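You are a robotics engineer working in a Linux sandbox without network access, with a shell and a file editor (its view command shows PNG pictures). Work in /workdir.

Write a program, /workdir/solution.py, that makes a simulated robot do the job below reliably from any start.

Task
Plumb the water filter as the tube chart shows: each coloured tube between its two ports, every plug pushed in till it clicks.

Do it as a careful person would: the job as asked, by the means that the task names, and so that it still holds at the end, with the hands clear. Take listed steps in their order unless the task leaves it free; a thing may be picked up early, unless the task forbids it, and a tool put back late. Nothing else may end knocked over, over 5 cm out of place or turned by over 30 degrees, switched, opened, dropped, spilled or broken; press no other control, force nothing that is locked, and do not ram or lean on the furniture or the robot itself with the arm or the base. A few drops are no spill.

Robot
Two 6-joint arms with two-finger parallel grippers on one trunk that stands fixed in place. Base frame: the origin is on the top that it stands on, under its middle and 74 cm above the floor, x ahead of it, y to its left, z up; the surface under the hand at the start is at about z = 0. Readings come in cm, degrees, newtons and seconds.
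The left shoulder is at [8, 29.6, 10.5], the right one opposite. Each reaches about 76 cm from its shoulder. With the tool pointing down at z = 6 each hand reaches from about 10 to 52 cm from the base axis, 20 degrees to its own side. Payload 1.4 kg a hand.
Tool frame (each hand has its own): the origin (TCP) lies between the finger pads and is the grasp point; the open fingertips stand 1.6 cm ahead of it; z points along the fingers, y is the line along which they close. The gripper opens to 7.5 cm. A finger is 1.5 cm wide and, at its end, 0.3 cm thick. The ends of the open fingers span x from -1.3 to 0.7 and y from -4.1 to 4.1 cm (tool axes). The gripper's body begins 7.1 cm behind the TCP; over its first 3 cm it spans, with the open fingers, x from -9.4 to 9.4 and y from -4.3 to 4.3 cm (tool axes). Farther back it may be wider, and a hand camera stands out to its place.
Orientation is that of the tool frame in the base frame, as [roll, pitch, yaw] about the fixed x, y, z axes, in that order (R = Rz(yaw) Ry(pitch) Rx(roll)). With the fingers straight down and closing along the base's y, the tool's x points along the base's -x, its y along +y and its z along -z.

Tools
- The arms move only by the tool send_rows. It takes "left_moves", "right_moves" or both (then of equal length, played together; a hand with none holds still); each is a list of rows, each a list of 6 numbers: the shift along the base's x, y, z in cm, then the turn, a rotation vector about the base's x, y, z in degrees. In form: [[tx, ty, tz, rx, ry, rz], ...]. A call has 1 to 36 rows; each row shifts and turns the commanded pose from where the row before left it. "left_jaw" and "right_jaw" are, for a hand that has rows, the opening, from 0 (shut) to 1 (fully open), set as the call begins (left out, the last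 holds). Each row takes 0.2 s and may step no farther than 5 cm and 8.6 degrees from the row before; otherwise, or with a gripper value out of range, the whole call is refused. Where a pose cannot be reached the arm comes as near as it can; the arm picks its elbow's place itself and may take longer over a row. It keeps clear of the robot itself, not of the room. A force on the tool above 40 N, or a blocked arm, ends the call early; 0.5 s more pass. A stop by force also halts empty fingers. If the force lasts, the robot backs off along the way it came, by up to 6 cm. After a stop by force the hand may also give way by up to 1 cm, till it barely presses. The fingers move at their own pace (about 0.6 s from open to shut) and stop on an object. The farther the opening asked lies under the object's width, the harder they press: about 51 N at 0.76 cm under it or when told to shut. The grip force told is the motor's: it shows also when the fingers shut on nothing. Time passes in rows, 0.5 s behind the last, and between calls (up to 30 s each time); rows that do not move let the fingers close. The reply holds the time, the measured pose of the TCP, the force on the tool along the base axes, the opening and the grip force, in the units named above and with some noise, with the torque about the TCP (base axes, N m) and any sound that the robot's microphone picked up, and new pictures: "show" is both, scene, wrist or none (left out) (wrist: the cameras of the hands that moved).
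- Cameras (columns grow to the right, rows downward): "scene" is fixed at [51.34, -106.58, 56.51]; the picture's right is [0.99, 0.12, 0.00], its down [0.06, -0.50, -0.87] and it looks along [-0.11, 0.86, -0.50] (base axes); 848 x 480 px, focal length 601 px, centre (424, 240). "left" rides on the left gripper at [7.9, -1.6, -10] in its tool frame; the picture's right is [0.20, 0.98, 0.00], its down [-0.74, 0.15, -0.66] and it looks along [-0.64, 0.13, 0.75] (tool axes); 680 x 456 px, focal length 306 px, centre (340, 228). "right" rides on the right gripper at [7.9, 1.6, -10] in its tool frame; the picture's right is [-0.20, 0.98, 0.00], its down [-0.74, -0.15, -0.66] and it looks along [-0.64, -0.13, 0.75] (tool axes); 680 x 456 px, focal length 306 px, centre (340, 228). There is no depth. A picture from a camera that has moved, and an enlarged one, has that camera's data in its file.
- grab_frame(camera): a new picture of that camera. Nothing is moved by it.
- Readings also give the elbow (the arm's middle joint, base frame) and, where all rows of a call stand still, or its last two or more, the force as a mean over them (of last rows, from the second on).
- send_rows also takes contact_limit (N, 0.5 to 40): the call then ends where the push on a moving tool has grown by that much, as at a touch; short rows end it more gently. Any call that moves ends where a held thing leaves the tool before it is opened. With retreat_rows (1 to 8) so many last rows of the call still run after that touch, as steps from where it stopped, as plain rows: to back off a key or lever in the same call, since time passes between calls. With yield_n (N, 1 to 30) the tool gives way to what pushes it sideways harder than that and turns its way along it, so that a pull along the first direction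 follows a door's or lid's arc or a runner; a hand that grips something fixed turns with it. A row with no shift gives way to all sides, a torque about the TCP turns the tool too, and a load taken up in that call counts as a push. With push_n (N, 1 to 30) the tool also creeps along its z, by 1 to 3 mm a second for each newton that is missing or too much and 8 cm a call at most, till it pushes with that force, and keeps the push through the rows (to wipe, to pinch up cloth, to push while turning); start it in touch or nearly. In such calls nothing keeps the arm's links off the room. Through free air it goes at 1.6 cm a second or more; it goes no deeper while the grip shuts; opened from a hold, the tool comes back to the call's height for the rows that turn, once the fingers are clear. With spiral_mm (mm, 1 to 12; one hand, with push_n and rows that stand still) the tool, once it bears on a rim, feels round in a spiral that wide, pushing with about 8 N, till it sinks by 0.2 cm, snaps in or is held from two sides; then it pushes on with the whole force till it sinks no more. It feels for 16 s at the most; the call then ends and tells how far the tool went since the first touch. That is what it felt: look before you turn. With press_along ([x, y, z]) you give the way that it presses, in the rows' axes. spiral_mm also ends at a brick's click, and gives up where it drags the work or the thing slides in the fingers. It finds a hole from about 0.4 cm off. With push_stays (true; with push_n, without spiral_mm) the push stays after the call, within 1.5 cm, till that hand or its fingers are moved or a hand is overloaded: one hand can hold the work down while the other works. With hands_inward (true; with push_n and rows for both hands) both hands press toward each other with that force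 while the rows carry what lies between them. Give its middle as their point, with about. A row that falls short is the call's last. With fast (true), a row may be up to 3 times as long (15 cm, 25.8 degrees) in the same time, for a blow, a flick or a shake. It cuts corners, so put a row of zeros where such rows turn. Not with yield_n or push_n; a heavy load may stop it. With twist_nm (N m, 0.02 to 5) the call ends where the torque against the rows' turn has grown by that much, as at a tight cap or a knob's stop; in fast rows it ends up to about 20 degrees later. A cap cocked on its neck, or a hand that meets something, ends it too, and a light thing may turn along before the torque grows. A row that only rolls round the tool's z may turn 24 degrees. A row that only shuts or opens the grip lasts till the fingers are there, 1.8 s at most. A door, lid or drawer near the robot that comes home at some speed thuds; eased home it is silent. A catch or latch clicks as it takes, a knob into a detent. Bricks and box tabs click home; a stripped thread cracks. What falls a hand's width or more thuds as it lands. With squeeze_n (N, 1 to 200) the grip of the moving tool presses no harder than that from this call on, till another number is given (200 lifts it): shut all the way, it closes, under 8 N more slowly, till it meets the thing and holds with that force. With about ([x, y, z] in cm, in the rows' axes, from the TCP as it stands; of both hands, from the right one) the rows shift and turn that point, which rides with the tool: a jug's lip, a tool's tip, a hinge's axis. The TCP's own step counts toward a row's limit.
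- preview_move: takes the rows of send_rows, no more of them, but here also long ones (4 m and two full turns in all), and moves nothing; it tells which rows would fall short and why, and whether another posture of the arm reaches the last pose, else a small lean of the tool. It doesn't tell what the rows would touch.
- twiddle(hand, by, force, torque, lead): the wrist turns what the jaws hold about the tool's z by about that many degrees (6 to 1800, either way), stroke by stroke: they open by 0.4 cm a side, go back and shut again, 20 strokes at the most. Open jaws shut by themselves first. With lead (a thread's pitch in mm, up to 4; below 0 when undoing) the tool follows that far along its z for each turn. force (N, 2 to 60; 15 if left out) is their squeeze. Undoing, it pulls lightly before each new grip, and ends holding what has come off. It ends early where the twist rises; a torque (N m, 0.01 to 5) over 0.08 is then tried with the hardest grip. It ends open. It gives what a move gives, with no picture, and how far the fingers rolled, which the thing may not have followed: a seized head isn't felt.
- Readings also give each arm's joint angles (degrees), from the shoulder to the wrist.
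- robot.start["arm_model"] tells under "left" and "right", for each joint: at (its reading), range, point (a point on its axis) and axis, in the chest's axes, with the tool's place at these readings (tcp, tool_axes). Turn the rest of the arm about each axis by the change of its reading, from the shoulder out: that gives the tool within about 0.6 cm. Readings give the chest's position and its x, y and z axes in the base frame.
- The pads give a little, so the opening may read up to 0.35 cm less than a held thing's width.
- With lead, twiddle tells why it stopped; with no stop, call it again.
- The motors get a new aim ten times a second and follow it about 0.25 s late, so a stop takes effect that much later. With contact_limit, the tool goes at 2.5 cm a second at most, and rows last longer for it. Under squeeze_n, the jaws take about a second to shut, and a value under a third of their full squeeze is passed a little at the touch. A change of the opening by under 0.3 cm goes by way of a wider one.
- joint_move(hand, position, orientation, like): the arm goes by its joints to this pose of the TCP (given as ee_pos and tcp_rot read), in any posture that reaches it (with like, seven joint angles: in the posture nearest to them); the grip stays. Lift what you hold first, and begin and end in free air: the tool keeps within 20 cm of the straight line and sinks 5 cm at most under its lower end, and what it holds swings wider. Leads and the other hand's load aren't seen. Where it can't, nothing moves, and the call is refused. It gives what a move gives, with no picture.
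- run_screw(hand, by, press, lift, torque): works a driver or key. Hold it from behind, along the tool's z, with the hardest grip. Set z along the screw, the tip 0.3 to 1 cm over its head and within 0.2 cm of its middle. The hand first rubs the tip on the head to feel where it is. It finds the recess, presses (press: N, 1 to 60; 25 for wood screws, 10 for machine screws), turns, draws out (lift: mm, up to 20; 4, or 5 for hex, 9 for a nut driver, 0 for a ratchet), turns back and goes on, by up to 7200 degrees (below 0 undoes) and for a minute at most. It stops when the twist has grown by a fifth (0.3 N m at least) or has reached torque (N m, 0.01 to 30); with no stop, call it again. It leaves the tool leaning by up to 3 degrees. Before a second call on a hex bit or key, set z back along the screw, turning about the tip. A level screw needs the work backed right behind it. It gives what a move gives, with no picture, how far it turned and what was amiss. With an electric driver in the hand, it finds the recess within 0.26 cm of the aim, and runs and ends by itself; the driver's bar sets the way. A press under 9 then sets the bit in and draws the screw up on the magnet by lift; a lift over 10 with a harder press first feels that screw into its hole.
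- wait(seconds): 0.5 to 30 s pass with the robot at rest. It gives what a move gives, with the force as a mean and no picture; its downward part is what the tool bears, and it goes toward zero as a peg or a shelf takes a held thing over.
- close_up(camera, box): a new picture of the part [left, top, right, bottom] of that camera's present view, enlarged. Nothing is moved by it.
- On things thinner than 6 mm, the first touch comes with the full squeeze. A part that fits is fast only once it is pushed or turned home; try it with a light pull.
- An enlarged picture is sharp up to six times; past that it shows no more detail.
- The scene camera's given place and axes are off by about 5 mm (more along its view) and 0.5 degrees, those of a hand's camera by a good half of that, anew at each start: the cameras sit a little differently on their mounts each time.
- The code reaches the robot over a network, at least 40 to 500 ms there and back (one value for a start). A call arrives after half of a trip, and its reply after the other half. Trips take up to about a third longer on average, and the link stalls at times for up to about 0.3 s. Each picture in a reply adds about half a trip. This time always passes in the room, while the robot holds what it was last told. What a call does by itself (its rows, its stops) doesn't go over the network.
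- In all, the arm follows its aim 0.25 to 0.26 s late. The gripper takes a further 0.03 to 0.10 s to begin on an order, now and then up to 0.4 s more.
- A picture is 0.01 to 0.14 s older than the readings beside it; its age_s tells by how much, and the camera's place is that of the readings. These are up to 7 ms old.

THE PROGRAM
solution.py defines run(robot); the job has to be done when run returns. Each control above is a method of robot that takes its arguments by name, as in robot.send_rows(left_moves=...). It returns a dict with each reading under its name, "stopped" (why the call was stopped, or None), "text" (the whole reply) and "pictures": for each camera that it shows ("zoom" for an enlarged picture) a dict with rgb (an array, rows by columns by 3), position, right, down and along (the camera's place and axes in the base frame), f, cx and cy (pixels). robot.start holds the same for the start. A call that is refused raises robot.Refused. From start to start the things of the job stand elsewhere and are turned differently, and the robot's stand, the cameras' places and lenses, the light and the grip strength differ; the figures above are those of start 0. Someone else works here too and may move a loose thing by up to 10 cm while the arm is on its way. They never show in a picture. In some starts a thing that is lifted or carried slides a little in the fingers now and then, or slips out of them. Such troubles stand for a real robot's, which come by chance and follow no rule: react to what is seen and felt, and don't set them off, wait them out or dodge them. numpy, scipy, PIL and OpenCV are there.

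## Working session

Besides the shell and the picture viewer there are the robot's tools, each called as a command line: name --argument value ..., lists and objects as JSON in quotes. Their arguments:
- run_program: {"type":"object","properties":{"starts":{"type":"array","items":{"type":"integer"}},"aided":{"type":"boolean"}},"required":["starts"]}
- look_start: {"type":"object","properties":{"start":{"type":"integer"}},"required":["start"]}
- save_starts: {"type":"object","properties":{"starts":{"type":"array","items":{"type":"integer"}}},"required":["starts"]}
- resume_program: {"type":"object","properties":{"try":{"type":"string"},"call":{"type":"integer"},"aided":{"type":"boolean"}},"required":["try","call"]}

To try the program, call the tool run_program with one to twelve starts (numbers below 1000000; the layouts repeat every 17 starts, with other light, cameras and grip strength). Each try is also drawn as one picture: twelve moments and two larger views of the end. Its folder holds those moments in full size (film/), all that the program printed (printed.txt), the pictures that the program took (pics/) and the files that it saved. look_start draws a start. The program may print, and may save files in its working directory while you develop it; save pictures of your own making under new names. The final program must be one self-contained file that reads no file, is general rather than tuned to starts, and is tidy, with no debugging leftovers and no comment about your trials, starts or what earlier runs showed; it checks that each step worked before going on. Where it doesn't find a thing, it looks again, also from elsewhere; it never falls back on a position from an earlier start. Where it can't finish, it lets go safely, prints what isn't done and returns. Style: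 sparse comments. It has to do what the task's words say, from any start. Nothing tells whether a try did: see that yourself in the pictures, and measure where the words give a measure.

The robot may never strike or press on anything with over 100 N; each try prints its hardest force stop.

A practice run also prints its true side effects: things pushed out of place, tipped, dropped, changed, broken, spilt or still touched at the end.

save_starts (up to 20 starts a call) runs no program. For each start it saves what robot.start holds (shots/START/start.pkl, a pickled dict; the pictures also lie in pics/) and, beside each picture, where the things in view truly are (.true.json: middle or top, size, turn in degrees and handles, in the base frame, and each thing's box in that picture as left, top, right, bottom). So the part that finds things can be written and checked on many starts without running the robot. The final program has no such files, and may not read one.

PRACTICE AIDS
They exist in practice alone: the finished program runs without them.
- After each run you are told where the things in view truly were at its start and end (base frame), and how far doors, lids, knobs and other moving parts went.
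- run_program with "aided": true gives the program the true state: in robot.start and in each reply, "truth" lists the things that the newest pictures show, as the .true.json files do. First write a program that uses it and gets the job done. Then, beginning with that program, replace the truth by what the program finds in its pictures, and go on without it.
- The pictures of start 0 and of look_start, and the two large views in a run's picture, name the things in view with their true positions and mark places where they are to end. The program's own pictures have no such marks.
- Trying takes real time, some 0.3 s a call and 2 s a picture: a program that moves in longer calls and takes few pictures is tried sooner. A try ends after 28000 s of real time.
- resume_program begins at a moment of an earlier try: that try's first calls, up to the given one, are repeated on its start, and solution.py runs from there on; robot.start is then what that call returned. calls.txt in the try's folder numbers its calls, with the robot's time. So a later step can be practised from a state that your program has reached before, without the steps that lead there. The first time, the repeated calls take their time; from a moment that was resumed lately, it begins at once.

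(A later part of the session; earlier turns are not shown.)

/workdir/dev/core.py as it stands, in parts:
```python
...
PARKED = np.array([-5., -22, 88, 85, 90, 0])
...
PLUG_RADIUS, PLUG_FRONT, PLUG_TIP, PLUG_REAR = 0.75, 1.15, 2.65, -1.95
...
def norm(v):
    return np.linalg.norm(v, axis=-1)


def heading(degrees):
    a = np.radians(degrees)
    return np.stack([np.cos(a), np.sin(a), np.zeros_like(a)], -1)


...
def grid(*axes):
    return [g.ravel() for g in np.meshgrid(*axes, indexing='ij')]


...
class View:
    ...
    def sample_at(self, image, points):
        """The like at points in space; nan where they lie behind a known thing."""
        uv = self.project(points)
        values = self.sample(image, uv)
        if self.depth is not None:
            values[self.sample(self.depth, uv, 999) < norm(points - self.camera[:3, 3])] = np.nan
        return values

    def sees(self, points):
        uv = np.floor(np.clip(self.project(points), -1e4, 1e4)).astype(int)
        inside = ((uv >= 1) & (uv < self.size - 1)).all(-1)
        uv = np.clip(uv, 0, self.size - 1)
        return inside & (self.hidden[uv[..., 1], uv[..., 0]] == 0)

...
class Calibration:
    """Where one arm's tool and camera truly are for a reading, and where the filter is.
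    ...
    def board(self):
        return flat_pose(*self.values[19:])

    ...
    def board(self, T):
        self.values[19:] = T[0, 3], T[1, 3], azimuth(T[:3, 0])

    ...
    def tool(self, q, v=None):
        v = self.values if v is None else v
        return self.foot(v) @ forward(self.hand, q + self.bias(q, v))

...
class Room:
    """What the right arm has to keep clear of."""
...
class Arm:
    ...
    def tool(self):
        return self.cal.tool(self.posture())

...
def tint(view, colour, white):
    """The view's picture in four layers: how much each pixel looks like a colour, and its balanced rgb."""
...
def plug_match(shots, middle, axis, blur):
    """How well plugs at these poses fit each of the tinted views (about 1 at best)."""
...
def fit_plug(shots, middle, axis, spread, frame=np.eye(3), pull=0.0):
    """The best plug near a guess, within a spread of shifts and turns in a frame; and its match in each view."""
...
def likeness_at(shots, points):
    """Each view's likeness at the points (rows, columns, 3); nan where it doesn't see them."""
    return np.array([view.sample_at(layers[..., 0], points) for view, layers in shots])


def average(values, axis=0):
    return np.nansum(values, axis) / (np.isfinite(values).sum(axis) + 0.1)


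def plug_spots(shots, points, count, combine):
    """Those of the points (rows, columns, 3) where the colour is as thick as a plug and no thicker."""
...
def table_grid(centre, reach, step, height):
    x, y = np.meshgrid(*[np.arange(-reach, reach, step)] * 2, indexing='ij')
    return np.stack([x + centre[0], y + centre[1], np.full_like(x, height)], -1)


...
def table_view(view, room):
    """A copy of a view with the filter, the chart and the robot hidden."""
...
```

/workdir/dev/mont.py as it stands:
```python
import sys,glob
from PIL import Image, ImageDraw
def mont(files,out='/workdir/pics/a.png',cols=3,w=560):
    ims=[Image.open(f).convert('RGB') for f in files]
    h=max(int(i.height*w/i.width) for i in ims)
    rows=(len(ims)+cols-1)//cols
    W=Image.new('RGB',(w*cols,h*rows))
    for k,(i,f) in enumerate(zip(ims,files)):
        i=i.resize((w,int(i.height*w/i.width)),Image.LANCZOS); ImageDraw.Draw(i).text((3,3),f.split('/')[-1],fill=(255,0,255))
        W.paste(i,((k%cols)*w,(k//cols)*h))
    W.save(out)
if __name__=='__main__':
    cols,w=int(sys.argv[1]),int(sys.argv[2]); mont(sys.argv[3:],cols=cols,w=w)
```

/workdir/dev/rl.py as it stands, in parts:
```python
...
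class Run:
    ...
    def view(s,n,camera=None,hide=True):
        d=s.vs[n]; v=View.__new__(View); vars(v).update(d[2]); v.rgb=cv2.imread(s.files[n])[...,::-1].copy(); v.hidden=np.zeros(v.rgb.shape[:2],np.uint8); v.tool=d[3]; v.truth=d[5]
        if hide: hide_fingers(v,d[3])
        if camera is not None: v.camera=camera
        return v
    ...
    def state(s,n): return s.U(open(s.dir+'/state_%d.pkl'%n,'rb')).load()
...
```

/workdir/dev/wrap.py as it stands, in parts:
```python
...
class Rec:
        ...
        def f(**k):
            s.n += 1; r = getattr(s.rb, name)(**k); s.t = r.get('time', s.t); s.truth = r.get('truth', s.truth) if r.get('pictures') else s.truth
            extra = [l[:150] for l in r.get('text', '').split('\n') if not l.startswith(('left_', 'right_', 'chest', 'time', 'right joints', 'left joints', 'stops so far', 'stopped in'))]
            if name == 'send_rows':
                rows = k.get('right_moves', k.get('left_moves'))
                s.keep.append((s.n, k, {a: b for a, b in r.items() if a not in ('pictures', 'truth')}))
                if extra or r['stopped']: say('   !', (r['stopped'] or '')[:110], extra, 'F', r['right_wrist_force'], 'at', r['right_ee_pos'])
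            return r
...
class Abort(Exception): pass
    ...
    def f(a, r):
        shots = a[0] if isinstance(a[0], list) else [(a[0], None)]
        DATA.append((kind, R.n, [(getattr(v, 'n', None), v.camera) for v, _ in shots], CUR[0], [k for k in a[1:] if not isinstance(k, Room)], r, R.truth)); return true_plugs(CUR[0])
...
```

```bash
cd /workdir; cat parts/p5_sight.py; cat dev/pm.py
```

```text
# Hue and its tolerance, least saturation, and the chroma from which on a colour counts a little and fully
HUES = {'red': (3, 20, 0.25, 0.2, 0.6), 'orange': (25, 18, 0.45, 0.27, 0.65), 'yellow': (51, 22, 0.2, 0.18, 0.7),
        'green': (130, 55, 0.1, 0.05, 0.32), 'blue': (224, 22, 0.25, 0.1, 0.5)}
COLOURS = [*HUES, 'black']
RING = heading(np.arange(0, 360, 45.))[:, :2]
BALL = unit(np.stack(grid(*[[-1, -0.4, 0.4, 1]] * 3), 1))


def ramp(value, low, high):
    return np.clip((value - low) / (high - low), 0, 1)


def plate_colour(views, board):
    rim = [(x, y, 0.5) for x in np.linspace(-12, 12, 13) for y in (-20, 20)]
    rim = apply(board, rim + [(x, y, 0.5) for x in (-12.1, 12.1) for y in np.linspace(-20, 20, 13)])
    seen = np.concatenate([view.sample(view.pixels(), view.project(rim)[None])[0] for view in views])
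    seen = seen[np.isfinite(seen).all(1)]
    return np.median(seen[seen.sum(1) >= np.median(seen.sum(1))], 0)


def tint(view, colour, white):
    """The view's picture in four layers: how much each pixel looks like a colour, and its balanced rgb."""
    rgb = cv2.GaussianBlur(view.rgb.astype(np.float32), (0, 0), np.clip(view.f / 700, 0.6, 2)) / np.float32(white)
    hue, saturation, value = cv2.split(cv2.cvtColor(rgb, cv2.COLOR_RGB2HSV))
    if colour == 'black':
        # On the filter, black has to be told from the grey shadows on the white plate
        grey, dark, fade = (0.42, 0.4, 0.45) if view.depth is None else (0.45, 0.28, 0.35)
        like = np.clip(1.15 - np.hypot(saturation / grey, np.maximum(value - dark, 0) / fade), 0, 1)
    else:
        middle, tolerance, pale, weak, full = HUES[colour]
        like = (ramp(abs(wrap(hue - middle)), tolerance, 0.4 * tolerance) * ramp(saturation, pale, pale + 0.18)
                * ramp(saturation * value, weak, full))
    layers = np.dstack([like, rgb]).astype(np.float32)
    layers[view.hidden > 0] = np.nan
    return layers


def spine(middle, axis, places):
    """Points on the axes of plugs."""
    return middle[..., None, :] + np.array(places)[:, None] * axis[..., None, :]


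def plug_outline(eye, middle, axis):
    """Points on the outlines of plugs as seen from an eye, their outward normals and their weights."""
    toward = eye - middle
    height = (toward * axis).sum(-1, keepdims=True)
    radial = toward - height * axis
    far = norm(radial)[:, None]
    u, v = unit(radial)[:, None], np.cross(axis, unit(radial))[:, None]
    graze = np.arccos(PLUG_RADIUS / np.maximum(far, PLUG_RADIUS))
    side_on = far / norm(toward)[:, None]
    flank = np.tile(np.r_[np.linspace(-0.95, 0.95, 5), -1.72], (len(middle), 2))
    arc = np.linspace(-0.85, 0.85, 8)
    facing, behind = graze * arc, np.pi + (np.pi - graze) * arc
    phi = np.c_[graze * np.repeat([-1, 1], 6), np.where(height > PLUG_FRONT, behind, facing),
                np.where(height < -PLUG_FRONT, behind, facing)]
    along = np.c_[flank, np.full_like(facing, PLUG_FRONT), np.full_like(facing, -PLUG_FRONT - 0.03)]
    radius = np.where(along < -1.5, 0.46, PLUG_RADIUS)
    out = np.cos(phi)[..., None] * u + np.sin(phi)[..., None] * v
    points = middle[:, None] + along[..., None] * axis[:, None] + radius[..., None] * out
    tangent = np.cross(axis[:, None], out)
    tangent[:, :12] = axis[:, None]
    normal = unit(np.cross(tangent, points - eye))
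    normal *= np.sign((normal * (points - middle[:, None])).sum(-1, keepdims=True))
    weight = np.ones_like(phi)
    weight[:, :12] = np.where(flank < -1.5, ramp(side_on, 0.72, 0.85), side_on)
    weight[:, 20:] = 1 - ramp(side_on, 0.25, 0.5) * np.maximum(abs(np.sin(phi[:, 20:])) < 0.7, ramp(side_on, 0.6, 0.8))
    return points, normal, weight


def plug_match(shots, middle, axis, blur):
    """How well plugs at these poses fit each of the tinted views (about 1 at best)."""
    scores = []
    for view, layers in shots:
        eye = view.camera[:3, 3]
        points, normal, weight = plug_outline(eye, middle, axis)
        pixel = norm(middle.mean(0) - eye) / view.f
        edge = 0
        for depth in (max(blur, 1.6 * pixel), max(0.4 * blur, 0.8 * pixel)):
            inner, outer = (view.sample_at(layers, points + k * depth * normal) for k in (-1, 1))
            step = np.minimum(abs(inner - outer)[..., 1:].max(-1) / 0.25, 1)
            contrast = 0.35 * (inner - outer)[..., 0] + 0.15 * step * (0.3 + 0.7 * inner[..., 0])
            edge = edge + np.nan_to_num(contrast, nan=0.1)
        seen = view.sample_at(layers, spine(middle, axis, [-3.2, -2.6, -2.0, -1.0, 0, 0.8, 1.9, 2.35]))
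        like, stem = np.nan_to_num(seen[..., 0], nan=0.4), seen[:, 6:, 1:]
        grey = np.nan_to_num(ramp(np.ptp(stem, axis=2), 0.16, 0.06) * ramp(stem.mean(2), 0.4, 0.6), nan=0.3)
        side_on = ramp(norm(np.cross(unit(eye - middle), axis)), 0.3, 0.6)
        scores.append(0.7 * (edge * weight).sum(1) / weight.sum(1) + 0.1 * like[:, 3:6].mean(1)
                      + 0.12 * side_on * (like[:, :3].mean(1) + (grey - like[:, 6:]).mean(1)))
    return np.array(scores)


def fit_plug(shots, middle, axis, spread, frame=np.eye(3), pull=0.0):
    """The best plug near a guess, within a spread of shifts and turns in a frame; and its match in each view."""
    rng = np.random.default_rng(1)
    mean, cover = np.zeros(6), np.eye(6)

    def placed(v):
        return middle + (v * spread)[:, :3] @ frame.T, turn((v * spread)[:, 3:] @ frame.T) @ axis

    for blur in (0.35, 0.25, 0.2, 0.15, 0.12, 0.1, 0.08, 0.07, 0.06):
        v = rng.multivariate_normal(mean, cover, 200)
        elite = v[np.argsort(pull * (v * v).sum(1) - plug_match(shots, *placed(v), blur).mean(0))[:22]]
        mean, cover = elite.mean(0), 0.15 * cover + 1.2 * (elite - mean).T @ (elite - mean) / len(elite)
    middle, axis = placed(mean[None])
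    return middle[0], axis[0], plug_match(shots, middle, axis, 0.25)[:, 0]


def sharp_edges(view):
    """Two layers with the cosine and sine of twice the direction of each sharp edge, strong or faint."""
    size = view.f / 1480
    light = np.log(view.rgb.astype(np.float32) + 25)
    light = 3 * light - 2 * light.mean(2, keepdims=True)
    light = cv2.GaussianBlur(light, (0, 0), 1.2 * size) - cv2.GaussianBlur(light, (0, 0), 4 * size)
    slope = (cv2.Sobel(light, -1, 1, 0) + 1j * cv2.Sobel(light, -1, 0, 1)) * size / 8
    energy = (abs(slope) ** 2).sum(2)
    edges = (slope ** 2).sum(2) / (cv2.GaussianBlur(energy, (0, 0), 3 * size) + 0.3 * energy + 1e-4)
    return np.dstack([edges.real, edges.imag]).astype(np.float32)


def rim_pattern(view, middle, axis, closing):
    """Pixels on the rims of plugs seen from behind between the fingers, and the edges to be expected there."""
    along, radius = np.repeat([[PLUG_REAR, PLUG_REAR, -1.19, 1.09], [0.42, 0.48, 0.745, 0.745]], 36, 1)
    phi = np.radians(np.arange(144) * 10.)[:, None]
    across = unit(np.cross(axis, closing))[:, None]
    out = np.cos(phi) * across + np.sin(phi) * np.cross(axis[:, None], across)
    points = middle[:, None] + along[:, None] * axis[:, None] + radius[:, None] * out
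    bore, neck, shoulder, front = np.split((unit(view.camera[:3, 3] - points) * out).sum(-1), 4, 1)
    weight = np.c_[0.7 + 0 * bore, 1 + 0 * neck, ramp(shoulder, 0.015, -0.015) + 0.4 * ramp(shoulder, 0.02, 0.06),
                   ramp(front, -0.015, 0.015)] * (abs(np.sin(phi[:, 0])) * radius < 0.63) / 36
    uv = view.project(points)
    x, y = unit(view.project(points + 0.01 * np.cross(axis[:, None], out)) - uv).transpose(2, 0, 1)
    return uv, weight[..., None] * np.stack([y * y - x * x, -2 * x * y], -1)


def held_plug(view, tool, grip):
    """How a plug sits in the fingers (middle and axis in the tool's axes), and how well that matches."""
    R, pivot = tool[:3, :3], grip[0] - 1.2 * grip[1]
    ways = np.array([np.cross([0, 1, 0], grip[1]), [0, 1, 0], unit(pivot - apply(inverse(tool), view.camera[:3, 3]))])
    scale = view.project(apply(tool, pivot + ways[:2])) - view.project(apply(tool, pivot))
    edges, best = sharp_edges(view), np.zeros(5)

    def placed(v):
        axis = turn(v[:, 3:] @ ways[1::-1]) @ grip[1]
        return pivot + v[:, :3] @ ways + 1.2 * axis, axis

    for size, counts in ((1, (18, 9, 1, 14, 0)), (0.4, (3, 3, 2, 3, 3)), (0.2, (2, 2, 2, 2, 2))):
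        steps = [size * step * np.arange(-n, n + 1) for step, n in zip((0.033, 0.033, 0.5, 1.5, 1.5), counts)]
        shifts, poses = np.stack(grid(*steps[:2], 0, 0, 0), 1), best + np.stack(grid(0, 0, *steps[2:]), 1)
        middle, axis = placed(poses)
        blurred = cv2.GaussianBlur(edges, (0, 0), (0.6 + 1.4 * size) * view.f / 1480)
        moved = (shifts[:, :2] @ scale)[:, None]
        match = np.array([np.einsum('spk,pk->s', view.sample(blurred, uv + moved, 0), pattern)
                          for uv, pattern in zip(*rim_pattern(view, apply(tool, middle), axis @ R.T, R[:, 1]))])
        tried = (poses[:, None] + shifts).reshape(-1, 5)
        k = (match.ravel() - 0.02 * ((tried / [0.3, 0.15, 0.6, 8, 2]) ** 2).sum(1)).argmax()
        best = tried[k]
    return tuple(part[0] * [1, 0, 1] for part in placed(best[None])), match.ravel()[k]


def slid_grips(grip):
    """Guesses for a plug that has slid or turned far in the fingers."""
    middle, axis = grip[:2]
    return [(middle + 1.2 * (turned - axis) + shift * np.cross([0, 1, 0], axis), turned)
            for turned in turn([[0, -20, 0], [0, 20, 0]]) @ axis for shift in (-0.55, 0.55)]


def likeness_at(shots, points):
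    """Each view's likeness at the points (rows, columns, 3); nan where it doesn't see them."""
    return np.array([view.sample_at(layers[..., 0], points) for view, layers in shots])


def average(values, axis=0):
    return np.nansum(values, axis) / (np.isfinite(values).sum(axis) + 0.1)


def plug_spots(shots, points, count, combine):
    """Those of the points (rows, columns, 3) where the colour is as thick as a plug and no thicker."""
    points = points[combine(likeness_at(shots, points)) > 0.35]
    points = points[::1 + len(points) // 30000]
    if not len(points):
        return []
    thick = []
    for view, layers in shots:
        uv, scale = view.project(points), view.f / norm(points - view.camera[:3, 3])[:, None, None]
        core, around = (view.sample(layers[..., 0], uv[:, None] + r * scale * RING) for r in (0.55, 1.5))
        contrast = np.sort(core, 1)[:, :4].mean(1) - np.sort(np.nan_to_num(around, nan=0.4), 1)[:, :5].mean(1)
        unseen = np.isnan(core).any(1) | np.isnan(view.sample_at(layers[..., 0], points[None])[0])
        thick.append(np.where(unseen, np.nan, contrast))
    thick, spots = combine(np.array(thick)), []
    while len(spots) < count and thick.max() > 0.12:
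        spots.append(points[thick.argmax()])
        thick[norm(points - spots[-1]) < 1.2] = 0
    return spots


def distinct(found, least):
    plugs = []
    for middle, axis, score in sorted(found, key=lambda plug: -plug[2]):
        if score > least and all(1.3 < norm(middle - other[0]) < 20 and score > 0.7 * other[2] for other in plugs):
            plugs.append((middle, axis, score))
    return plugs[:2]


def table_grid(centre, reach, step, height):
    x, y = np.meshgrid(*[np.arange(-reach, reach, step)] * 2, indexing='ij')
    return np.stack([x + centre[0], y + centre[1], np.full_like(x, height)], -1)


def lying_plugs(shots, centre, reach, least=0.45):
    """The one or two plugs that lie on the table, as (middle, axis, match)."""
    found = []
    for spot in plug_spots(shots, table_grid(centre, reach, 0.3, PLUG_RADIUS), 6, average):
        near = sorted((s for s in shots if s[0].sees(spot)), key=lambda s: norm(s[0].camera[:3, 3] - spot))[:3]
        if near:
            yaw, along = grid(np.arange(0, 360, 12.), [-0.7, 0, 0.7])
            middles = spot + along[:, None] * heading(yaw)
            k = plug_match(near, middles, heading(yaw), 0.35).mean(0).argmax()
            middle, axis, match = fit_plug(near, middles[k], heading(yaw[k]), [0.3, 0.3, 0, 0, 0, 8])
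            found.append((middle, axis, match.mean()))
    return distinct(found, least)


def sag(length):
    """How far the free plug of a tube hangs below an upright one."""
    return 0.2 * (length - 4.7)


def leaning(seat, away, middle):
    """The axis of that plug; it points a little toward the upright one, and away from where it would hang by itself."""
    inward = np.where(middle[..., 2:] < seat[2], 0.19, 0.11) * unit((seat - middle) * [1, 1, 0])
    return unit(-UP + inward + (middle - seat - BESIDE * away) * [1, 1, 0] / 7.5)


def hanging_plug(shots, room, seat, away, length, rest):
    """The free plug beside an upright one, as (middle, axis, match); it is likeliest at `rest`."""
    def odds(middles, axes):
        free = (room.firm_distance(spine(middles, axes, [-1, 0.8, 2.3])) - [PLUG_RADIUS, PLUG_RADIUS, 0.35]).min(1)
        raised, aside = middles[:, 2] - seat[2] + sag(length), norm((middles - seat - BESIDE * away)[:, :2])
        unpropped = np.minimum(free, np.maximum(raised, 0.3 * aside))
        return (0.5 * np.minimum(free + 0.3, 0) + 0.3 * np.minimum(raised + 0.3, 0) - 0.15 * ramp(unpropped, 0.4, 1.4)
                - 0.12 * ramp(norm(middles - rest), 0.6, 2.5) - 0.1 * ramp(aside, 2.5, 8))

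    def merged(match):
        return np.sort(match, 0)[len(shots) > 2:].mean(0)

    x, y, z = grid(*[np.arange(-8.4, 8.5, 0.3)] * 2, np.arange(-sag(length), 2.4, 0.3))
    middles = seat + np.stack([x, y, z], 1)[abs(np.hypot(x, y) - 5.5) < 3]
    rated = odds(middles, leaning(seat, away, middles))
    middles, rated, found = middles[rated > -0.28], rated[rated > -0.28], []
    rated += in_parts(lambda part: merged(plug_match(shots, part, leaning(seat, away, part), 0.35)), middles, 2000)
    spread = [0.2, 0.2, 0.2 * (len(shots) > 1), 3, 3, 3]
    for _ in range(3):
        guess = middles[rated.argmax()]
        rated[norm(middles - guess) < 1.5] = -9
        middle, axis, match = fit_plug(shots, guess, leaning(seat, away, guess), spread, pull=0.006)
        found.append((middle, axis, merged(match) + odds(middle[None], axis[None])[0]))
    return max(found, key=lambda plug: plug[2])


def raised_plugs(shots, room, centre, reach):
    """The loose plugs near a point, in any pose, that two views or more show."""
    space = np.concatenate([table_grid(centre, reach, 0.35, z) for z in np.arange(0.75, 10.5, 0.35)])
    found, rng = [], np.random.default_rng(2)

    def fits(middles, axes):
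        inside = room.firm_distance(spine(middles, axes, [-1, 0.8, 2.2])) - [0.4, 0.4, -0.2]
        return 0.5 * np.minimum(inside.min(1), 0) - 0.15 * np.maximum(middles[:, 2] - 9.5, 0)

    for spot in plug_spots(shots, space, 6, lambda v: np.sort(np.nan_to_num(v, nan=0.3), 0)[-2:][0]):
        axes = unit(rng.normal(size=(900, 3)))
        middles = spot + rng.uniform(-1.2, 1.2, (len(axes), 1)) * axes
        k = (plug_match(shots, middles, axes, 0.35).mean(0) + fits(middles, axes)).argmax()
        middle, axis, match = fit_plug(shots, middles[k], axes[k], [0.3, 0.3, 0.3, 8, 8, 8])
        found.append((middle, axis, np.sort(match)[-2:][0] + fits(middle[None], axis[None])[0]))
    return distinct(found, 0.33)


def tube_trace(shots, plugs):
    """Points, a centimetre or so apart, on the lying tube that starts at these plugs."""
    points = table_grid(plugs[0][0], 22, 0.25, TUBE_RADIUS + 0.1)
    like = average(likeness_at(shots, points)).astype(np.float32)
    ridge = like - cv2.morphologyEx(like, cv2.MORPH_OPEN, np.ones((11, 11))) > 0.3
    parts = ndimage.label(ndimage.binary_dilation(ridge, iterations=2))[0]
    own = parts[np.min([norm(points - middle + 2 * axis) for middle, axis, _ in plugs], 0) < 1]
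    points = points[ridge & np.isin(parts, own[own > 0])]
    return points[np.unique(np.round(points / 1.2), axis=0, return_index=True)[1]]


def chart_points(u, w):
    lean = np.radians(CHART_LEAN)
    return np.stack([w * np.sin(lean), u, 0.2 + w * np.cos(lean)], -1)


def read_chart(views, board, white):
    """The chart's pose and the two ports that it gives each colour; or None."""
    dots = chart_points(0.78 * PORT_XYZ[:, 1], 0.69 * PORT_XYZ[:, 0] + 18.06)
    patch = chart_points(*(0.4 * np.r_[[[0, 0]], RING[::2]]).T) - chart_points(*np.zeros(2))
    spots = (dots[:, None] + patch).reshape(-1, 3)
    views = [view for view in views if apply(inverse(board), view.camera[:3, 3])[0] < 15]
    shots = [[(view, tint(view, colour, white)[..., :1].copy()) for view in views] for colour in COLOURS]

    def colours(places):
        points = apply(board @ pose(turn(places[:, 2:] * UP), places * [1, 1, 0]), spots)
        seen = np.array([average(likeness_at(s, points)) for s in shots])
        return seen.reshape(len(COLOURS), len(places), 12, -1).mean(3)

    def score(places):
        like = colours(places)
        return like.max(0).mean(1) + np.sort(like, 2)[..., -2:].mean((0, 2))

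    places = np.stack(grid(np.arange(12, 28, 0.8), np.arange(-15, 15, 0.8), np.arange(-15, 16, 3.)), 1)
    steps = np.stack(grid(*[np.linspace(-1, 1, 7)] * 3), 1) * [0.6, 0.6, 2]
    for size in (1, 0.4):
        places = places[in_parts(score, places).argmax()] + size * steps
    best = places[score(places).argmax()]
    like = colours(best[None])[:, 0]
    ports = {colour: np.flatnonzero(like.argmax(0) == k) for k, colour in enumerate(COLOURS)}
    if like.max(0).min() < 0.3 or any(len(pair) != 2 for pair in ports.values()):
        return None
    return board @ flat_pose(*best), ports


def filter_view(view, room):
    """A copy of a view that knows what the filter covers, with the plugs that are in place hidden."""
    view, eye = copy.copy(view), view.camera[:3, 3]
    view.hidden, view.depth = view.hidden.copy(), np.full(view.hidden.shape, 999, np.float32)
    balls = np.concatenate([np.c_[np.linspace(row[:3], row[3:6], 12), np.full(12, row[6] - 0.1)]
                            for row in room.filter_rods()])
    for ball in balls[np.argsort(-norm(balls[:, :3] - eye))]:
        if (ball[:3] - eye) @ view.camera[:3, 2] > 2 * ball[3]:
            hull = cv2.convexHull(view.project(ball[:3] + ball[3] * BALL).astype(np.int32))
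            cv2.fillConvexPoly(view.depth, hull, float(norm(ball[:3] - eye)))
    for k in room.plugged:
        seat = apply(room.cal.board, PORT_XYZ[k])
        view.hide(np.r_[seat + 0.5 * UP + 0.95 * BALL, seat + 2.4 * UP + 0.9 * BALL])
    return view


def table_view(view, room):
    """A copy of a view with the filter, the chart and the robot hidden."""
    view = copy.copy(view)
    view.hidden = view.hidden.copy()
    view.hide(apply(room.cal.board, np.stack(grid([-12.5, 12.5], [-20.5, 20.5], [0, 0.5]), 1)))
    for row in np.concatenate([room.filter_rods(), room.robot]):
        view.hide(np.maximum(np.r_[row[:3] + row[6] * BALL, row[3:6] + row[6] * BALL], [-99, -99, 0]))
    if room.chart is not None:
        face = chart_points(*grid([-CHART_HALF, CHART_HALF], np.linspace(0, CHART_HEIGHT, 9)))
        view.hide(apply(room.chart, face), 2)
    return view


# pm.py RUN:n RUN:n ... : pictures from several runs, with crest lines
from rl import *
from mont import mont
fs=[];C={}
for a in sys.argv[1:]:
    name,n=a.split(':'); n=int(n); name=name if '_' in name else '027_start'+name
    R=C.setdefault(name,None) or Run(name); C[name]=R
    n=min((k for k in R.vs if k>=n)); B=flat_pose(*R.D['values'][19:])
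    v=R.view(n); im=v.rgb[...,::-1].copy(); P=apply(B,PORT_XYZ)
    for k,(u,p) in enumerate(zip(v.project(P),P)):
        if abs(u).max()<2000: cv2.circle(im,tuple(np.int32(u)),2,(255,0,255),-1); cv2.putText(im,'%d'%k,tuple(np.int32(u+8)),0,.4,(255,0,255))
    fs.append('/tmp/pv%s_%d.png'%(name[-2:],n)); cv2.imwrite(fs[-1],im)
mont(fs,cols=2 if len(fs)<=4 else 3,w=680 if len(fs)<=4 else 520)
```

```bash
cd /workdir/dev; export OMP_NUM_THREADS=1 OPENBLAS_NUM_THREADS=1; cat rl.py; python3 -c "
from rl import *
R=Run('037_start143'); print(sorted(R.vs)[:12])"; python3 pm.py 037_start143:4 037_start143:6 037_start143:8 037_start143:10 037_start143:12 037_start143:14 037_start143:16 037_start143:76 037_start143:95
```

```text
import pickle,sys,glob,os,numpy as np,cv2
from core import *
import core
np.set_printoptions(precision=2, suppress=True, linewidth=220)
class Run:
    def __init__(s,name):
        s.dir=glob.glob('/workdir/runs/%s*'%name)[0]
        class U(pickle.Unpickler):
            def find_class(self,m,n):
                if hasattr(core,n) and not m.startswith(('numpy','builtins')): return getattr(core,n)
                return super().find_class(m,n)
        s.U=U
        s.D=U(open(s.dir+'/data.pkl','rb')).load(); s.white=s.D['white']
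        pics=sorted((f for f in glob.glob(s.dir+'/pics/*.png') if not os.path.basename(f).startswith('000')),key=lambda f:int(os.path.basename(f).split('_')[0]))
        vs=[d for d in s.D['data'] if d[0]=='view']
        s.files={d[1]:f for d,f in zip(vs,pics[-len(vs):])} if len(pics)>=len(vs) else {}; s.vs={d[1]:d for d in vs}
    def view(s,n,camera=None,hide=True):
        d=s.vs[n]; v=View.__new__(View); vars(v).update(d[2]); v.rgb=cv2.imread(s.files[n])[...,::-1].copy(); v.hidden=np.zeros(v.rgb.shape[:2],np.uint8); v.tool=d[3]; v.truth=d[5]
        if hide: hide_fingers(v,d[3])
        if camera is not None: v.camera=camera
        return v
    def items(s,kind): return [d for d in s.D['data'] if d[0]==kind]
    def state(s,n): return s.U(open(s.dir+'/state_%d.pkl'%n,'rb')).load()
def tplugs(truth,colour):
    T=truth['things'] if isinstance(truth,dict) else truth
    return [t for t in T if t['name']==colour+' tube plug']
[4, 6, 8, 10, 12, 14, 16, 18, 20, 31, 33, 39]
```

View /workdir/pics/a.png

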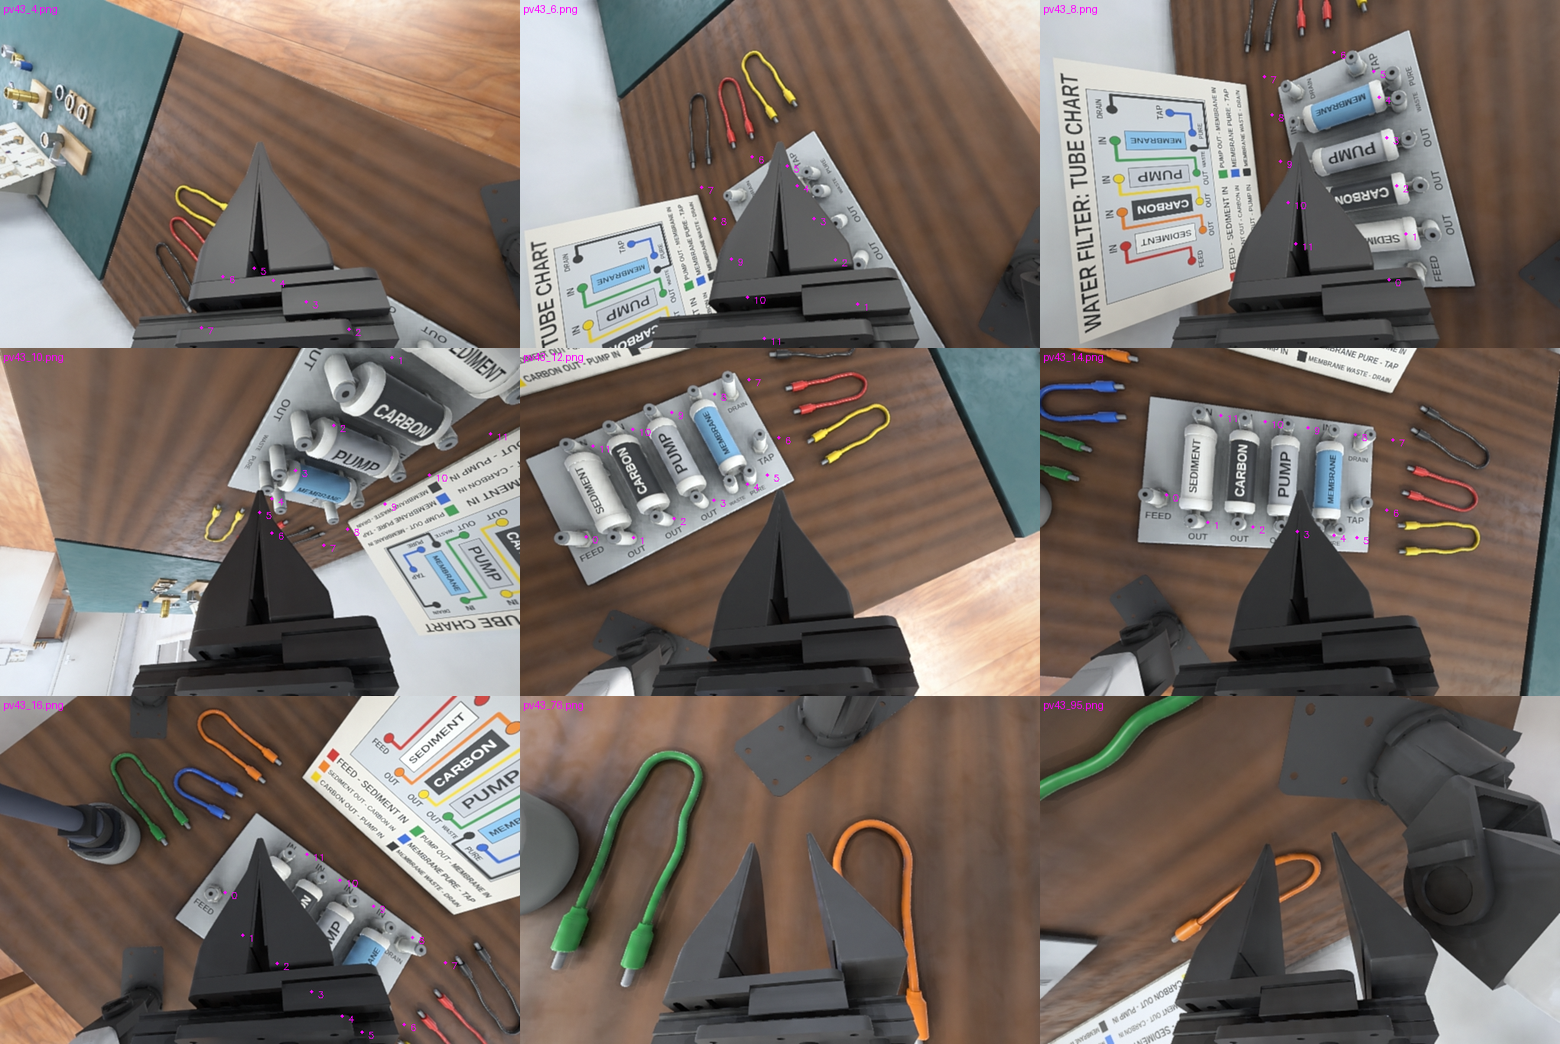

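```bash
cd /workdir/dev; export OMP_NUM_THREADS=1 OPENBLAS_NUM_THREADS=1; grep -n "follow_filter = True" ../runs/037_start143/log.txt | cut -c1-90 | awk 'NR%4==0'; grep "follow_filter" ../runs/037_start143/log.txt | tail -22 | cut -c1-90; ls ../runs/037_start143 | head -50; cat wrap.py
```

```text
 325  639   < follow_filter  = False [ 37.41 -18.28  51.58] 
 347  680   < follow_filter  = False [ 37.41 -18.28  51.58] 
 349  683   < follow_filter  = True [ 37.41 -18.28  51.58] 
 370  722   < follow_filter  = False [ 37.41 -18.28  51.58] 
 384  753   < follow_filter  = False [ 37.41 -18.28  51.58] 
 399  783   < follow_filter  = False [ 37.41 -18.28  51.58] 
 426  833   < follow_filter  = False [ 37.41 -18.28  51.58] 
 428  836   < follow_filter  = False [ 37.41 -18.28  51.58] 
 447  868   < follow_filter  = False [ 37.41 -18.28  51.58] 
 449  872   < follow_filter  = True [ 36.71 -18.42  51.1 ] 
 451  877   < follow_filter  = False [ 36.71 -18.42  51.1 ] 
 453  885    < follow_filter  = False [ 36.71 -18.42  51.1 ] 
 456  891   < follow_filter  = False [ 36.71 -18.42  51.1 ] 
 458  894   < follow_filter  = False [ 36.71 -18.42  51.1 ] 
 460  897   < follow_filter  = False [ 36.71 -18.42  51.1 ] 
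 465  906   < follow_filter  = False [ 36.71 -18.42  51.1 ] 
 467  909   < follow_filter  = False [ 36.71 -18.42  51.1 ] [0.7s]
 469  914   < follow_filter  = False [ 36.71 -18.42  51.1 ] 
 471  916   < follow_filter  = False [ 36.71 -18.42  51.1 ] 
 473  920    < follow_filter  = False [ 36.71 -18.42  51.1 ] 
 475  924    < follow_filter  = False [ 36.71 -18.42  51.1 ] 
 477  929    < follow_filter  = False [ 36.71 -18.42  51.1 ] 
calls.txt
data.pkl
film
film.png
log.txt
pics
printed.txt
solution.py
state_101.pkl
state_112.pkl
state_133.pkl
state_147.pkl
state_16.pkl
state_167.pkl
state_181.pkl
state_210.pkl
state_232.pkl
state_248.pkl
state_261.pkl
state_287.pkl
state_29.pkl
state_308.pkl
state_323.pkl
state_345.pkl
state_368.pkl
state_382.pkl
state_397.pkl
state_424.pkl
state_449.pkl
state_454.pkl
state_467.pkl
state_49.pkl
state_73.pkl
state_79.pkl
# ---- development wrapper ----
import pickle, time, os, json, traceback, functools
np.set_printoptions(precision=2, suppress=True, linewidth=220)
LOG = open('log.txt', 'w', buffering=1)
class Rec:
    def __init__(s, rb, n=0): s.rb, s.start, s.n, s.Refused, s.t, s.truth, s.keep = rb, rb.start, n, rb.Refused, 0, None, []
    def __getattr__(s, name):
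        def f(**k):
            s.n += 1; r = getattr(s.rb, name)(**k); s.t = r.get('time', s.t); s.truth = r.get('truth', s.truth) if r.get('pictures') else s.truth
            extra = [l[:150] for l in r.get('text', '').split('\n') if not l.startswith(('left_', 'right_', 'chest', 'time', 'right joints', 'left joints', 'stops so far', 'stopped in'))]
            if name == 'send_rows':
                rows = k.get('right_moves', k.get('left_moves'))
                s.keep.append((s.n, k, {a: b for a, b in r.items() if a not in ('pictures', 'truth')}))
                if extra or r['stopped']: say('   !', (r['stopped'] or '')[:110], extra, 'F', r['right_wrist_force'], 'at', r['right_ee_pos'])
            return r
        return f
R = None; DEPTH = [0]; DATA = []
T0 = time.time(); LIMIT = dict(setbacks=9, time=1800)
class Abort(Exception): pass
def say(*a): print('%4d %4.0f' % (R.n, R.t), ' ' * DEPTH[0], *a, file=LOG)
def short(v):
    if isinstance(v, Tube): return v.colour
    if isinstance(v, (View, Room)): return '.'
    if isinstance(v, np.ndarray): return str(v[:3, 3] if v.shape == (4, 4) else v) if v.size <= 16 else 'arr%s' % (v.shape,)
    if isinstance(v, (list, tuple)): return '(' + ' '.join(short(k) for k in v[:6]) + ')'
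    if isinstance(v, dict): return '{' + ' '.join('%s:%s' % (a, short(b)) for a, b in list(v.items())[:2]) + '}'
    if isinstance(v, (float, np.floating)): return '%.2f' % v
    return str(v)[:20]
def spy(owner, name, args=True, after=None):
    f = getattr(owner, name) if isinstance(owner, type) else owner[name]
    @functools.wraps(f)
    def g(*a, **k):
        t = time.process_time()
        if args == 'pre': say('>', name, short(a[1:]))
        DEPTH[0] += 1
        try: r = f(*a, **k)
        except Setback as e: DEPTH[0] -= 1; say('x', name, e); raise
        DEPTH[0] -= 1
        t = time.process_time() - t
        if args != 'pre' or r is not None or after: say('<', name, short(a[1:]) if args is True else '', '=', short(r) if name != 'pick_options' else '', after(a, r) if after else '', '[%.1fs]' % t if t > .5 else '')
        return r
    setattr(owner, name, g) if isinstance(owner, type) else owner.__setitem__(name, g)
def true_plugs(colour):
    T = R.truth
    if T is None: return ''
    T = T['things'] if isinstance(T, dict) else T
    return ' '.join('%s y%.0f t%s' % (t['centre'], t['yaw'], t.get('tilt')) for t in T if t['name'] == colour + ' tube plug')
def keep_view(a, r):
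    v = copy.copy(r); v.rgb = v.hidden = None; DATA.append(('view', R.n, v, JOB.cal.tool(r.q), r.hidden.any(), R.truth)); r.n = R.n
    return ''
def note(kind):
    def f(a, r):
        shots = a[0] if isinstance(a[0], list) else [(a[0], None)]
        DATA.append((kind, R.n, [(getattr(v, 'n', None), v.camera) for v, _ in shots], CUR[0], [k for k in a[1:] if not isinstance(k, Room)], r, R.truth)); return true_plugs(CUR[0])
    return f
CUR = ['-']; SETBACKS = [0]; HOLE = [None]
def install():
    cv2.setNumThreads(1)
    G = globals()
    for n in ('find_free', 'find_raised', 'find_hanging', 'land', 'take', 'take_hanging', 'lay_down', 'seat', 'stand', 'raise_plug', 'let_go', 'inspect', 'lift'): spy(Job, n, 'pre')
    spy(Job, 'push_home', False, lambda a, r: np.mean(a[0].offsets, 0)); spy(Job, 'other_plug')
    def where(j):
        d = apply(j.arm.tool, j.tip()) - HOLE[0]; y = j.arm.tool[:3, 1]
        return 'f %.2f s %.2f F %s T %s w %s' % (d @ np.cross(UP, y), d @ y, j.arm.state.get('right_mean force'), j.arm.state['right_torque'], j.arm.gap)
    dp = Job.depth
    def depth(s):
        r = dp(s)
        if r > -0.55: say('< depth = %.2f' % r, where(s))
        return r
    Job.depth = depth
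    def hole(a, r): HOLE[0] = r; return 'off %s' % (r - a[0].port(a[2]))
    spy(Job, 'sight_hole', True, hole); spy(Job, 'follow_filter', False, lambda a, r: a[0].cal.values[19:])
    spy(Arm, 'settle', False, lambda a, r: 'err %s rot %s' % (apply(a[0].tool, a[2] if len(a) > 2 else [0, 0, 0]) - apply(a[1], a[2] if len(a) > 2 else [0, 0, 0]), turn_vector(a[0].tool[:3, :3] @ a[1][:3, :3].T)))
    spy(Arm, 'grip'); spy(Arm, 'travel', True, lambda a, r: 'err %s' % (a[0].posture() - a[1]))
    f = Arm.view
    def view(s, p): r = f(s, p); keep_view(None, r); return r
    Arm.view = view
    sg = G['second_grasp']
    def second(*a):
        r = sg(*a)
        if len(a[3]) == 3 or len(a) > 6: say('second_grasp', short(r))
        return r
    G['second_grasp'] = second
    for n in ('lying_plugs', 'raised_plugs', 'hanging_plug'): spy(G, n, False, note(n))
    spy(G, 'held_plug', False, lambda a, r: 'from %s th %.1f -> %.1f ' % (a[2][0], slant_of(a[2]), slant_of(r[0])) + note('held_plug')(a, r))
    spy(G, 'pick_options', False, lambda a, r: [(round(float(o[0]), 2), int(o[1]), int(o[3]), int(o[4]), int(o[5])) for o in r[:5]]); spy(G, 'lay_way', False) if 0 else None
    for n in ('first_ports', 'read_chart', 'plumbing_order'): spy(G, n, False)
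    spy(G, 'calibrate', False, lambda a, r: a[0].values)
    ff = G['fit_plug']
    def fp(*a, **k):
        r = ff(*a, **k)
        if len(a) == 5: say('confirm', short(r), 'from', short(a[1:3]), true_plugs(CUR[0])); note('confirm')(a, r)
        return r
    G['fit_plug'] = fp
    lg = Job.let_go
    def let_go(s, tube): SETBACKS[0] += 1; return lg(s, tube)
    Job.let_go = let_go
    st = Job.step
    def step(s, tube):
        CUR[0] = tube.colour; say('== step', tube.colour, tube.seated, 'cpu %.0f real %.0f' % (time.process_time(), time.time() - T0))
        if SETBACKS[0] >= LIMIT['setbacks'] or R.t > LIMIT['time']: raise Abort
        rb, state = s.arm.robot, s.arm.state; s.arm.robot = None
        pickle.dump(_plain(s, rb), open('state_%d.pkl' % R.n, 'wb')); s.arm.robot = rb
        st(s, tube)
    Job.step = step
def _plain(j, rb):
    return dict(white=j.white, offsets=j.offsets, tubes=[vars(t) for t in j.tubes], cal=vars(j.cal), room={k: v for k, v in vars(j.room).items() if k not in ('cal', 'robot')}, start={k: v for k, v in rb.start.items()})
_run = run; _Job = Job.__init__; JOB = None
def run(robot):
    global R
    resume = json.load(open('/workdir/dev/resume.json')).get(os.getcwd().split('start')[-1].split('_')[0]) if os.path.exists('/workdir/dev/resume.json') else None
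    R = Rec(robot, resume['call'] if resume else 0); install()
    def init(s, rb):
        global JOB
        JOB = s
        if not resume:
            _Job(s, rb); me = json.load(open('/workdir/dev/plan.json')).get(os.getcwd().split('start')[-1], {})
            if me.get('order'):
                sv = s.survey
                def survey(): sv(); s.tubes = [t for c in me['order'] for t in s.tubes if t.colour == c]
                s.survey = survey
            if me.get('exec'): s.plumb = lambda: exec(open('/workdir/dev/' + me['exec']).read(), dict(globals(), job=s))
            return
        S = pickle.load(open('/workdir/runs/%s/state_%d.pkl' % (resume['try'], resume['call']), 'rb')); now = rb.start; rb.start = S['start']; _Job(s, rb)
        s.arm.state = now if 'right_ee_pos' in now else rb.wait(seconds=.5)
        s.white = S['white']; s.offsets = S.get('offsets', s.offsets); vars(s.cal).update(S['cal']); vars(s.room).update(S['room']); s.room.plugged = {p for t in S['tubes'] for p in t['seated']}
        for d in S['tubes']: t = Tube(d['colour'], d['ports']); vars(t).update(d); t.plan = None; s.tubes.append(t)
        s.survey = lambda: None
        if resume.get('exec'): s.plumb = lambda: exec(open('/workdir/dev/' + resume['exec']).read(), dict(globals(), job=s))
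        if resume.get('only'): s.plumb = lambda: [s.step(t) for t in s.tubes if t.colour in resume['only'] for _ in range(resume.get('steps', 6)) if len(t.seated) < 2]
    Job.__init__ = init
    try: _run(R)
    except Abort: print('aborted')
    except Exception: traceback.print_exc(file=LOG); print(traceback.format_exc()[-600:])
    finally:
        for d in DATA:
            if d[0] == 'view': d[2].__class__ = type('V', (), {}); 
        pickle.dump(dict(data=[(d[0], d[1], vars(d[2]), *d[3:]) if d[0] == 'view' else d for d in DATA], rows=R.keep, white=JOB.white, values=JOB.cal.values), open('data.pkl', 'wb'))
        import resource; print('time %.0f calls %d cpu %.0f real %.0f mem %d' % (R.t, R.n, time.process_time(), time.time() - T0, resource.getrusage(0).ru_maxrss / 1000))
```

```bash
cd /workdir/dev; export OMP_NUM_THREADS=1 OPENBLAS_NUM_THREADS=1; cat > w1.py <<'EOF'
# survey replay
from rl import *
def survey(name):
    R=Run(name); n=min(int(f.split('_')[-1][:-4]) for f in glob.glob(R.dir+'/state_*.pkl')); S=R.state(n)
    cal=Calibration.__new__(Calibration); vars(cal).update(S['cal']); room=Room(cal,PARKED); room.chart=S['room']['chart']; room.table=S['room']['table']
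    views=[]
    for k in sorted(R.vs):
        if k<=n:
            v=R.view(k); v.camera=cal.tool(v.q)@cal.mount; views.append(v)
    return R,S,room,views
if __name__=='__main__':
    R,S,room,views=survey(sys.argv[1]); c='black'
    tv=[table_view(v,room) for v in views]; shots=[(v,tint(v,c,R.white)) for v in tv]
    centre=room.cal.board[:3,3]; print(R.white, room.cal.values)
    G=table_grid(centre,54,.3,PLUG_RADIUS)
    spots=plug_spots(shots,G,14,average)
    for spot in spots:
        near = sorted((s for s in shots if s[0].sees(spot)), key=lambda s: norm(s[0].camera[:3, 3] - spot))[:3]
        yaw, along = grid(np.arange(0, 360, 12.), [-0.7, 0, 0.7])
        middles = spot + along[:, None] * heading(yaw)
        k = plug_match(near, middles, heading(yaw), 0.35).mean(0).argmax()
        print(spot,fit_plug(near, middles[k], heading(yaw[k]), [0.3, 0.3, 0, 0, 0, 8]))
    L=average(likeness_at(shots,G)); im=cv2.resize((np.clip(L,0,1)*255).astype(np.uint8)[::-1,::-1],None,fx=2.5,fy=2.5)
    rgb=np.array([[v.sample_at(l[...,k],G) for k in (3,2,1)] for v,l in shots]); rgb=average(rgb).transpose(1,2,0)
    im2=cv2.resize((np.clip(rgb,0,1)*255).astype(np.uint8)[::-1,::-1],None,fx=2.5,fy=2.5)
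    cv2.imwrite('/workdir/pics/a.png',np.hstack([cv2.cvtColor(im,cv2.COLOR_GRAY2BGR),im2]))
EOF
python3 w1.py 037_start143
```

```text
[188.65 195.29 199.25] [  0.18  -0.4   -0.06  -0.    -0.24  -0.33  -4.02   1.63   1.68  -0.08  -0.     0.05  -0.01  -0.15  -0.08   0.03   0.05   0.44   0.51  37.33 -18.06  51.84]
[ 10.63 -39.06   0.75] (array([ 10.25, -38.65,   0.75]), array([-0.19, -0.98,  0.  ]), array([0.47]))
[ 10.63 -30.96   0.75] (array([  9.88, -31.2 ,   0.75]), array([ 1.  , -0.06,  0.  ]), array([0.39, 0.37]))
[10.93 20.34  0.75] (array([10.75, 20.89,  0.75]), array([-0.13, -0.99,  0.  ]), array([0.48]))
[ 10.63 -37.26   0.75] (array([ 10.36, -38.4 ,   0.75]), array([-0.08, -1.  ,  0.  ]), array([0.45, 0.4 ]))
[10.93 21.84  0.75] (array([10.75, 20.89,  0.75]), array([-0.13, -0.99,  0.  ]), array([0.48]))
[ 10.63 -29.16   0.75] (array([  9.93, -28.99,   0.75]), array([ 1.  , -0.06,  0.  ]), array([0.36, 0.36]))
[ 73.63 -24.66   0.75] (array([ 74.08, -25.07,   0.75]), array([-0.53,  0.85,  0.  ]), array([0.64, 0.68, 0.61]))
[ 69.13 -27.36   0.75] (array([ 69.64, -27.77,   0.75]), array([-0.53,  0.85,  0.  ]), array([0.62, 0.67, 0.64]))
[10.93 23.34  0.75] (array([10.94, 24.76,  0.75]), array([0.07, 1.  , 0.  ]), array([0.44]))
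[ 74.53 -25.86   0.75] (array([ 74.08, -25.07,   0.75]), array([-0.53,  0.85,  0.  ]), array([0.64, 0.68, 0.61]))
[ 70.03 -28.56   0.75] (array([ 69.64, -27.77,   0.75]), array([-0.53,  0.85,  0.  ]), array([0.62, 0.67, 0.64]))
[10.93 24.84  0.75] (array([10.94, 24.77,  0.75]), array([0.07, 1.  , 0.  ]), array([0.44]))
[ 10.93 -21.06   0.75] (array([ 10.53, -21.47,   0.75]), array([-0.18,  0.98,  0.  ]), array([0.46, 0.35, 0.44]))
[ 10.63 -32.46   0.75] (array([  9.88, -31.2 ,   0.75]), array([ 1.  , -0.06,  0.  ]), array([0.39, 0.37]))
```

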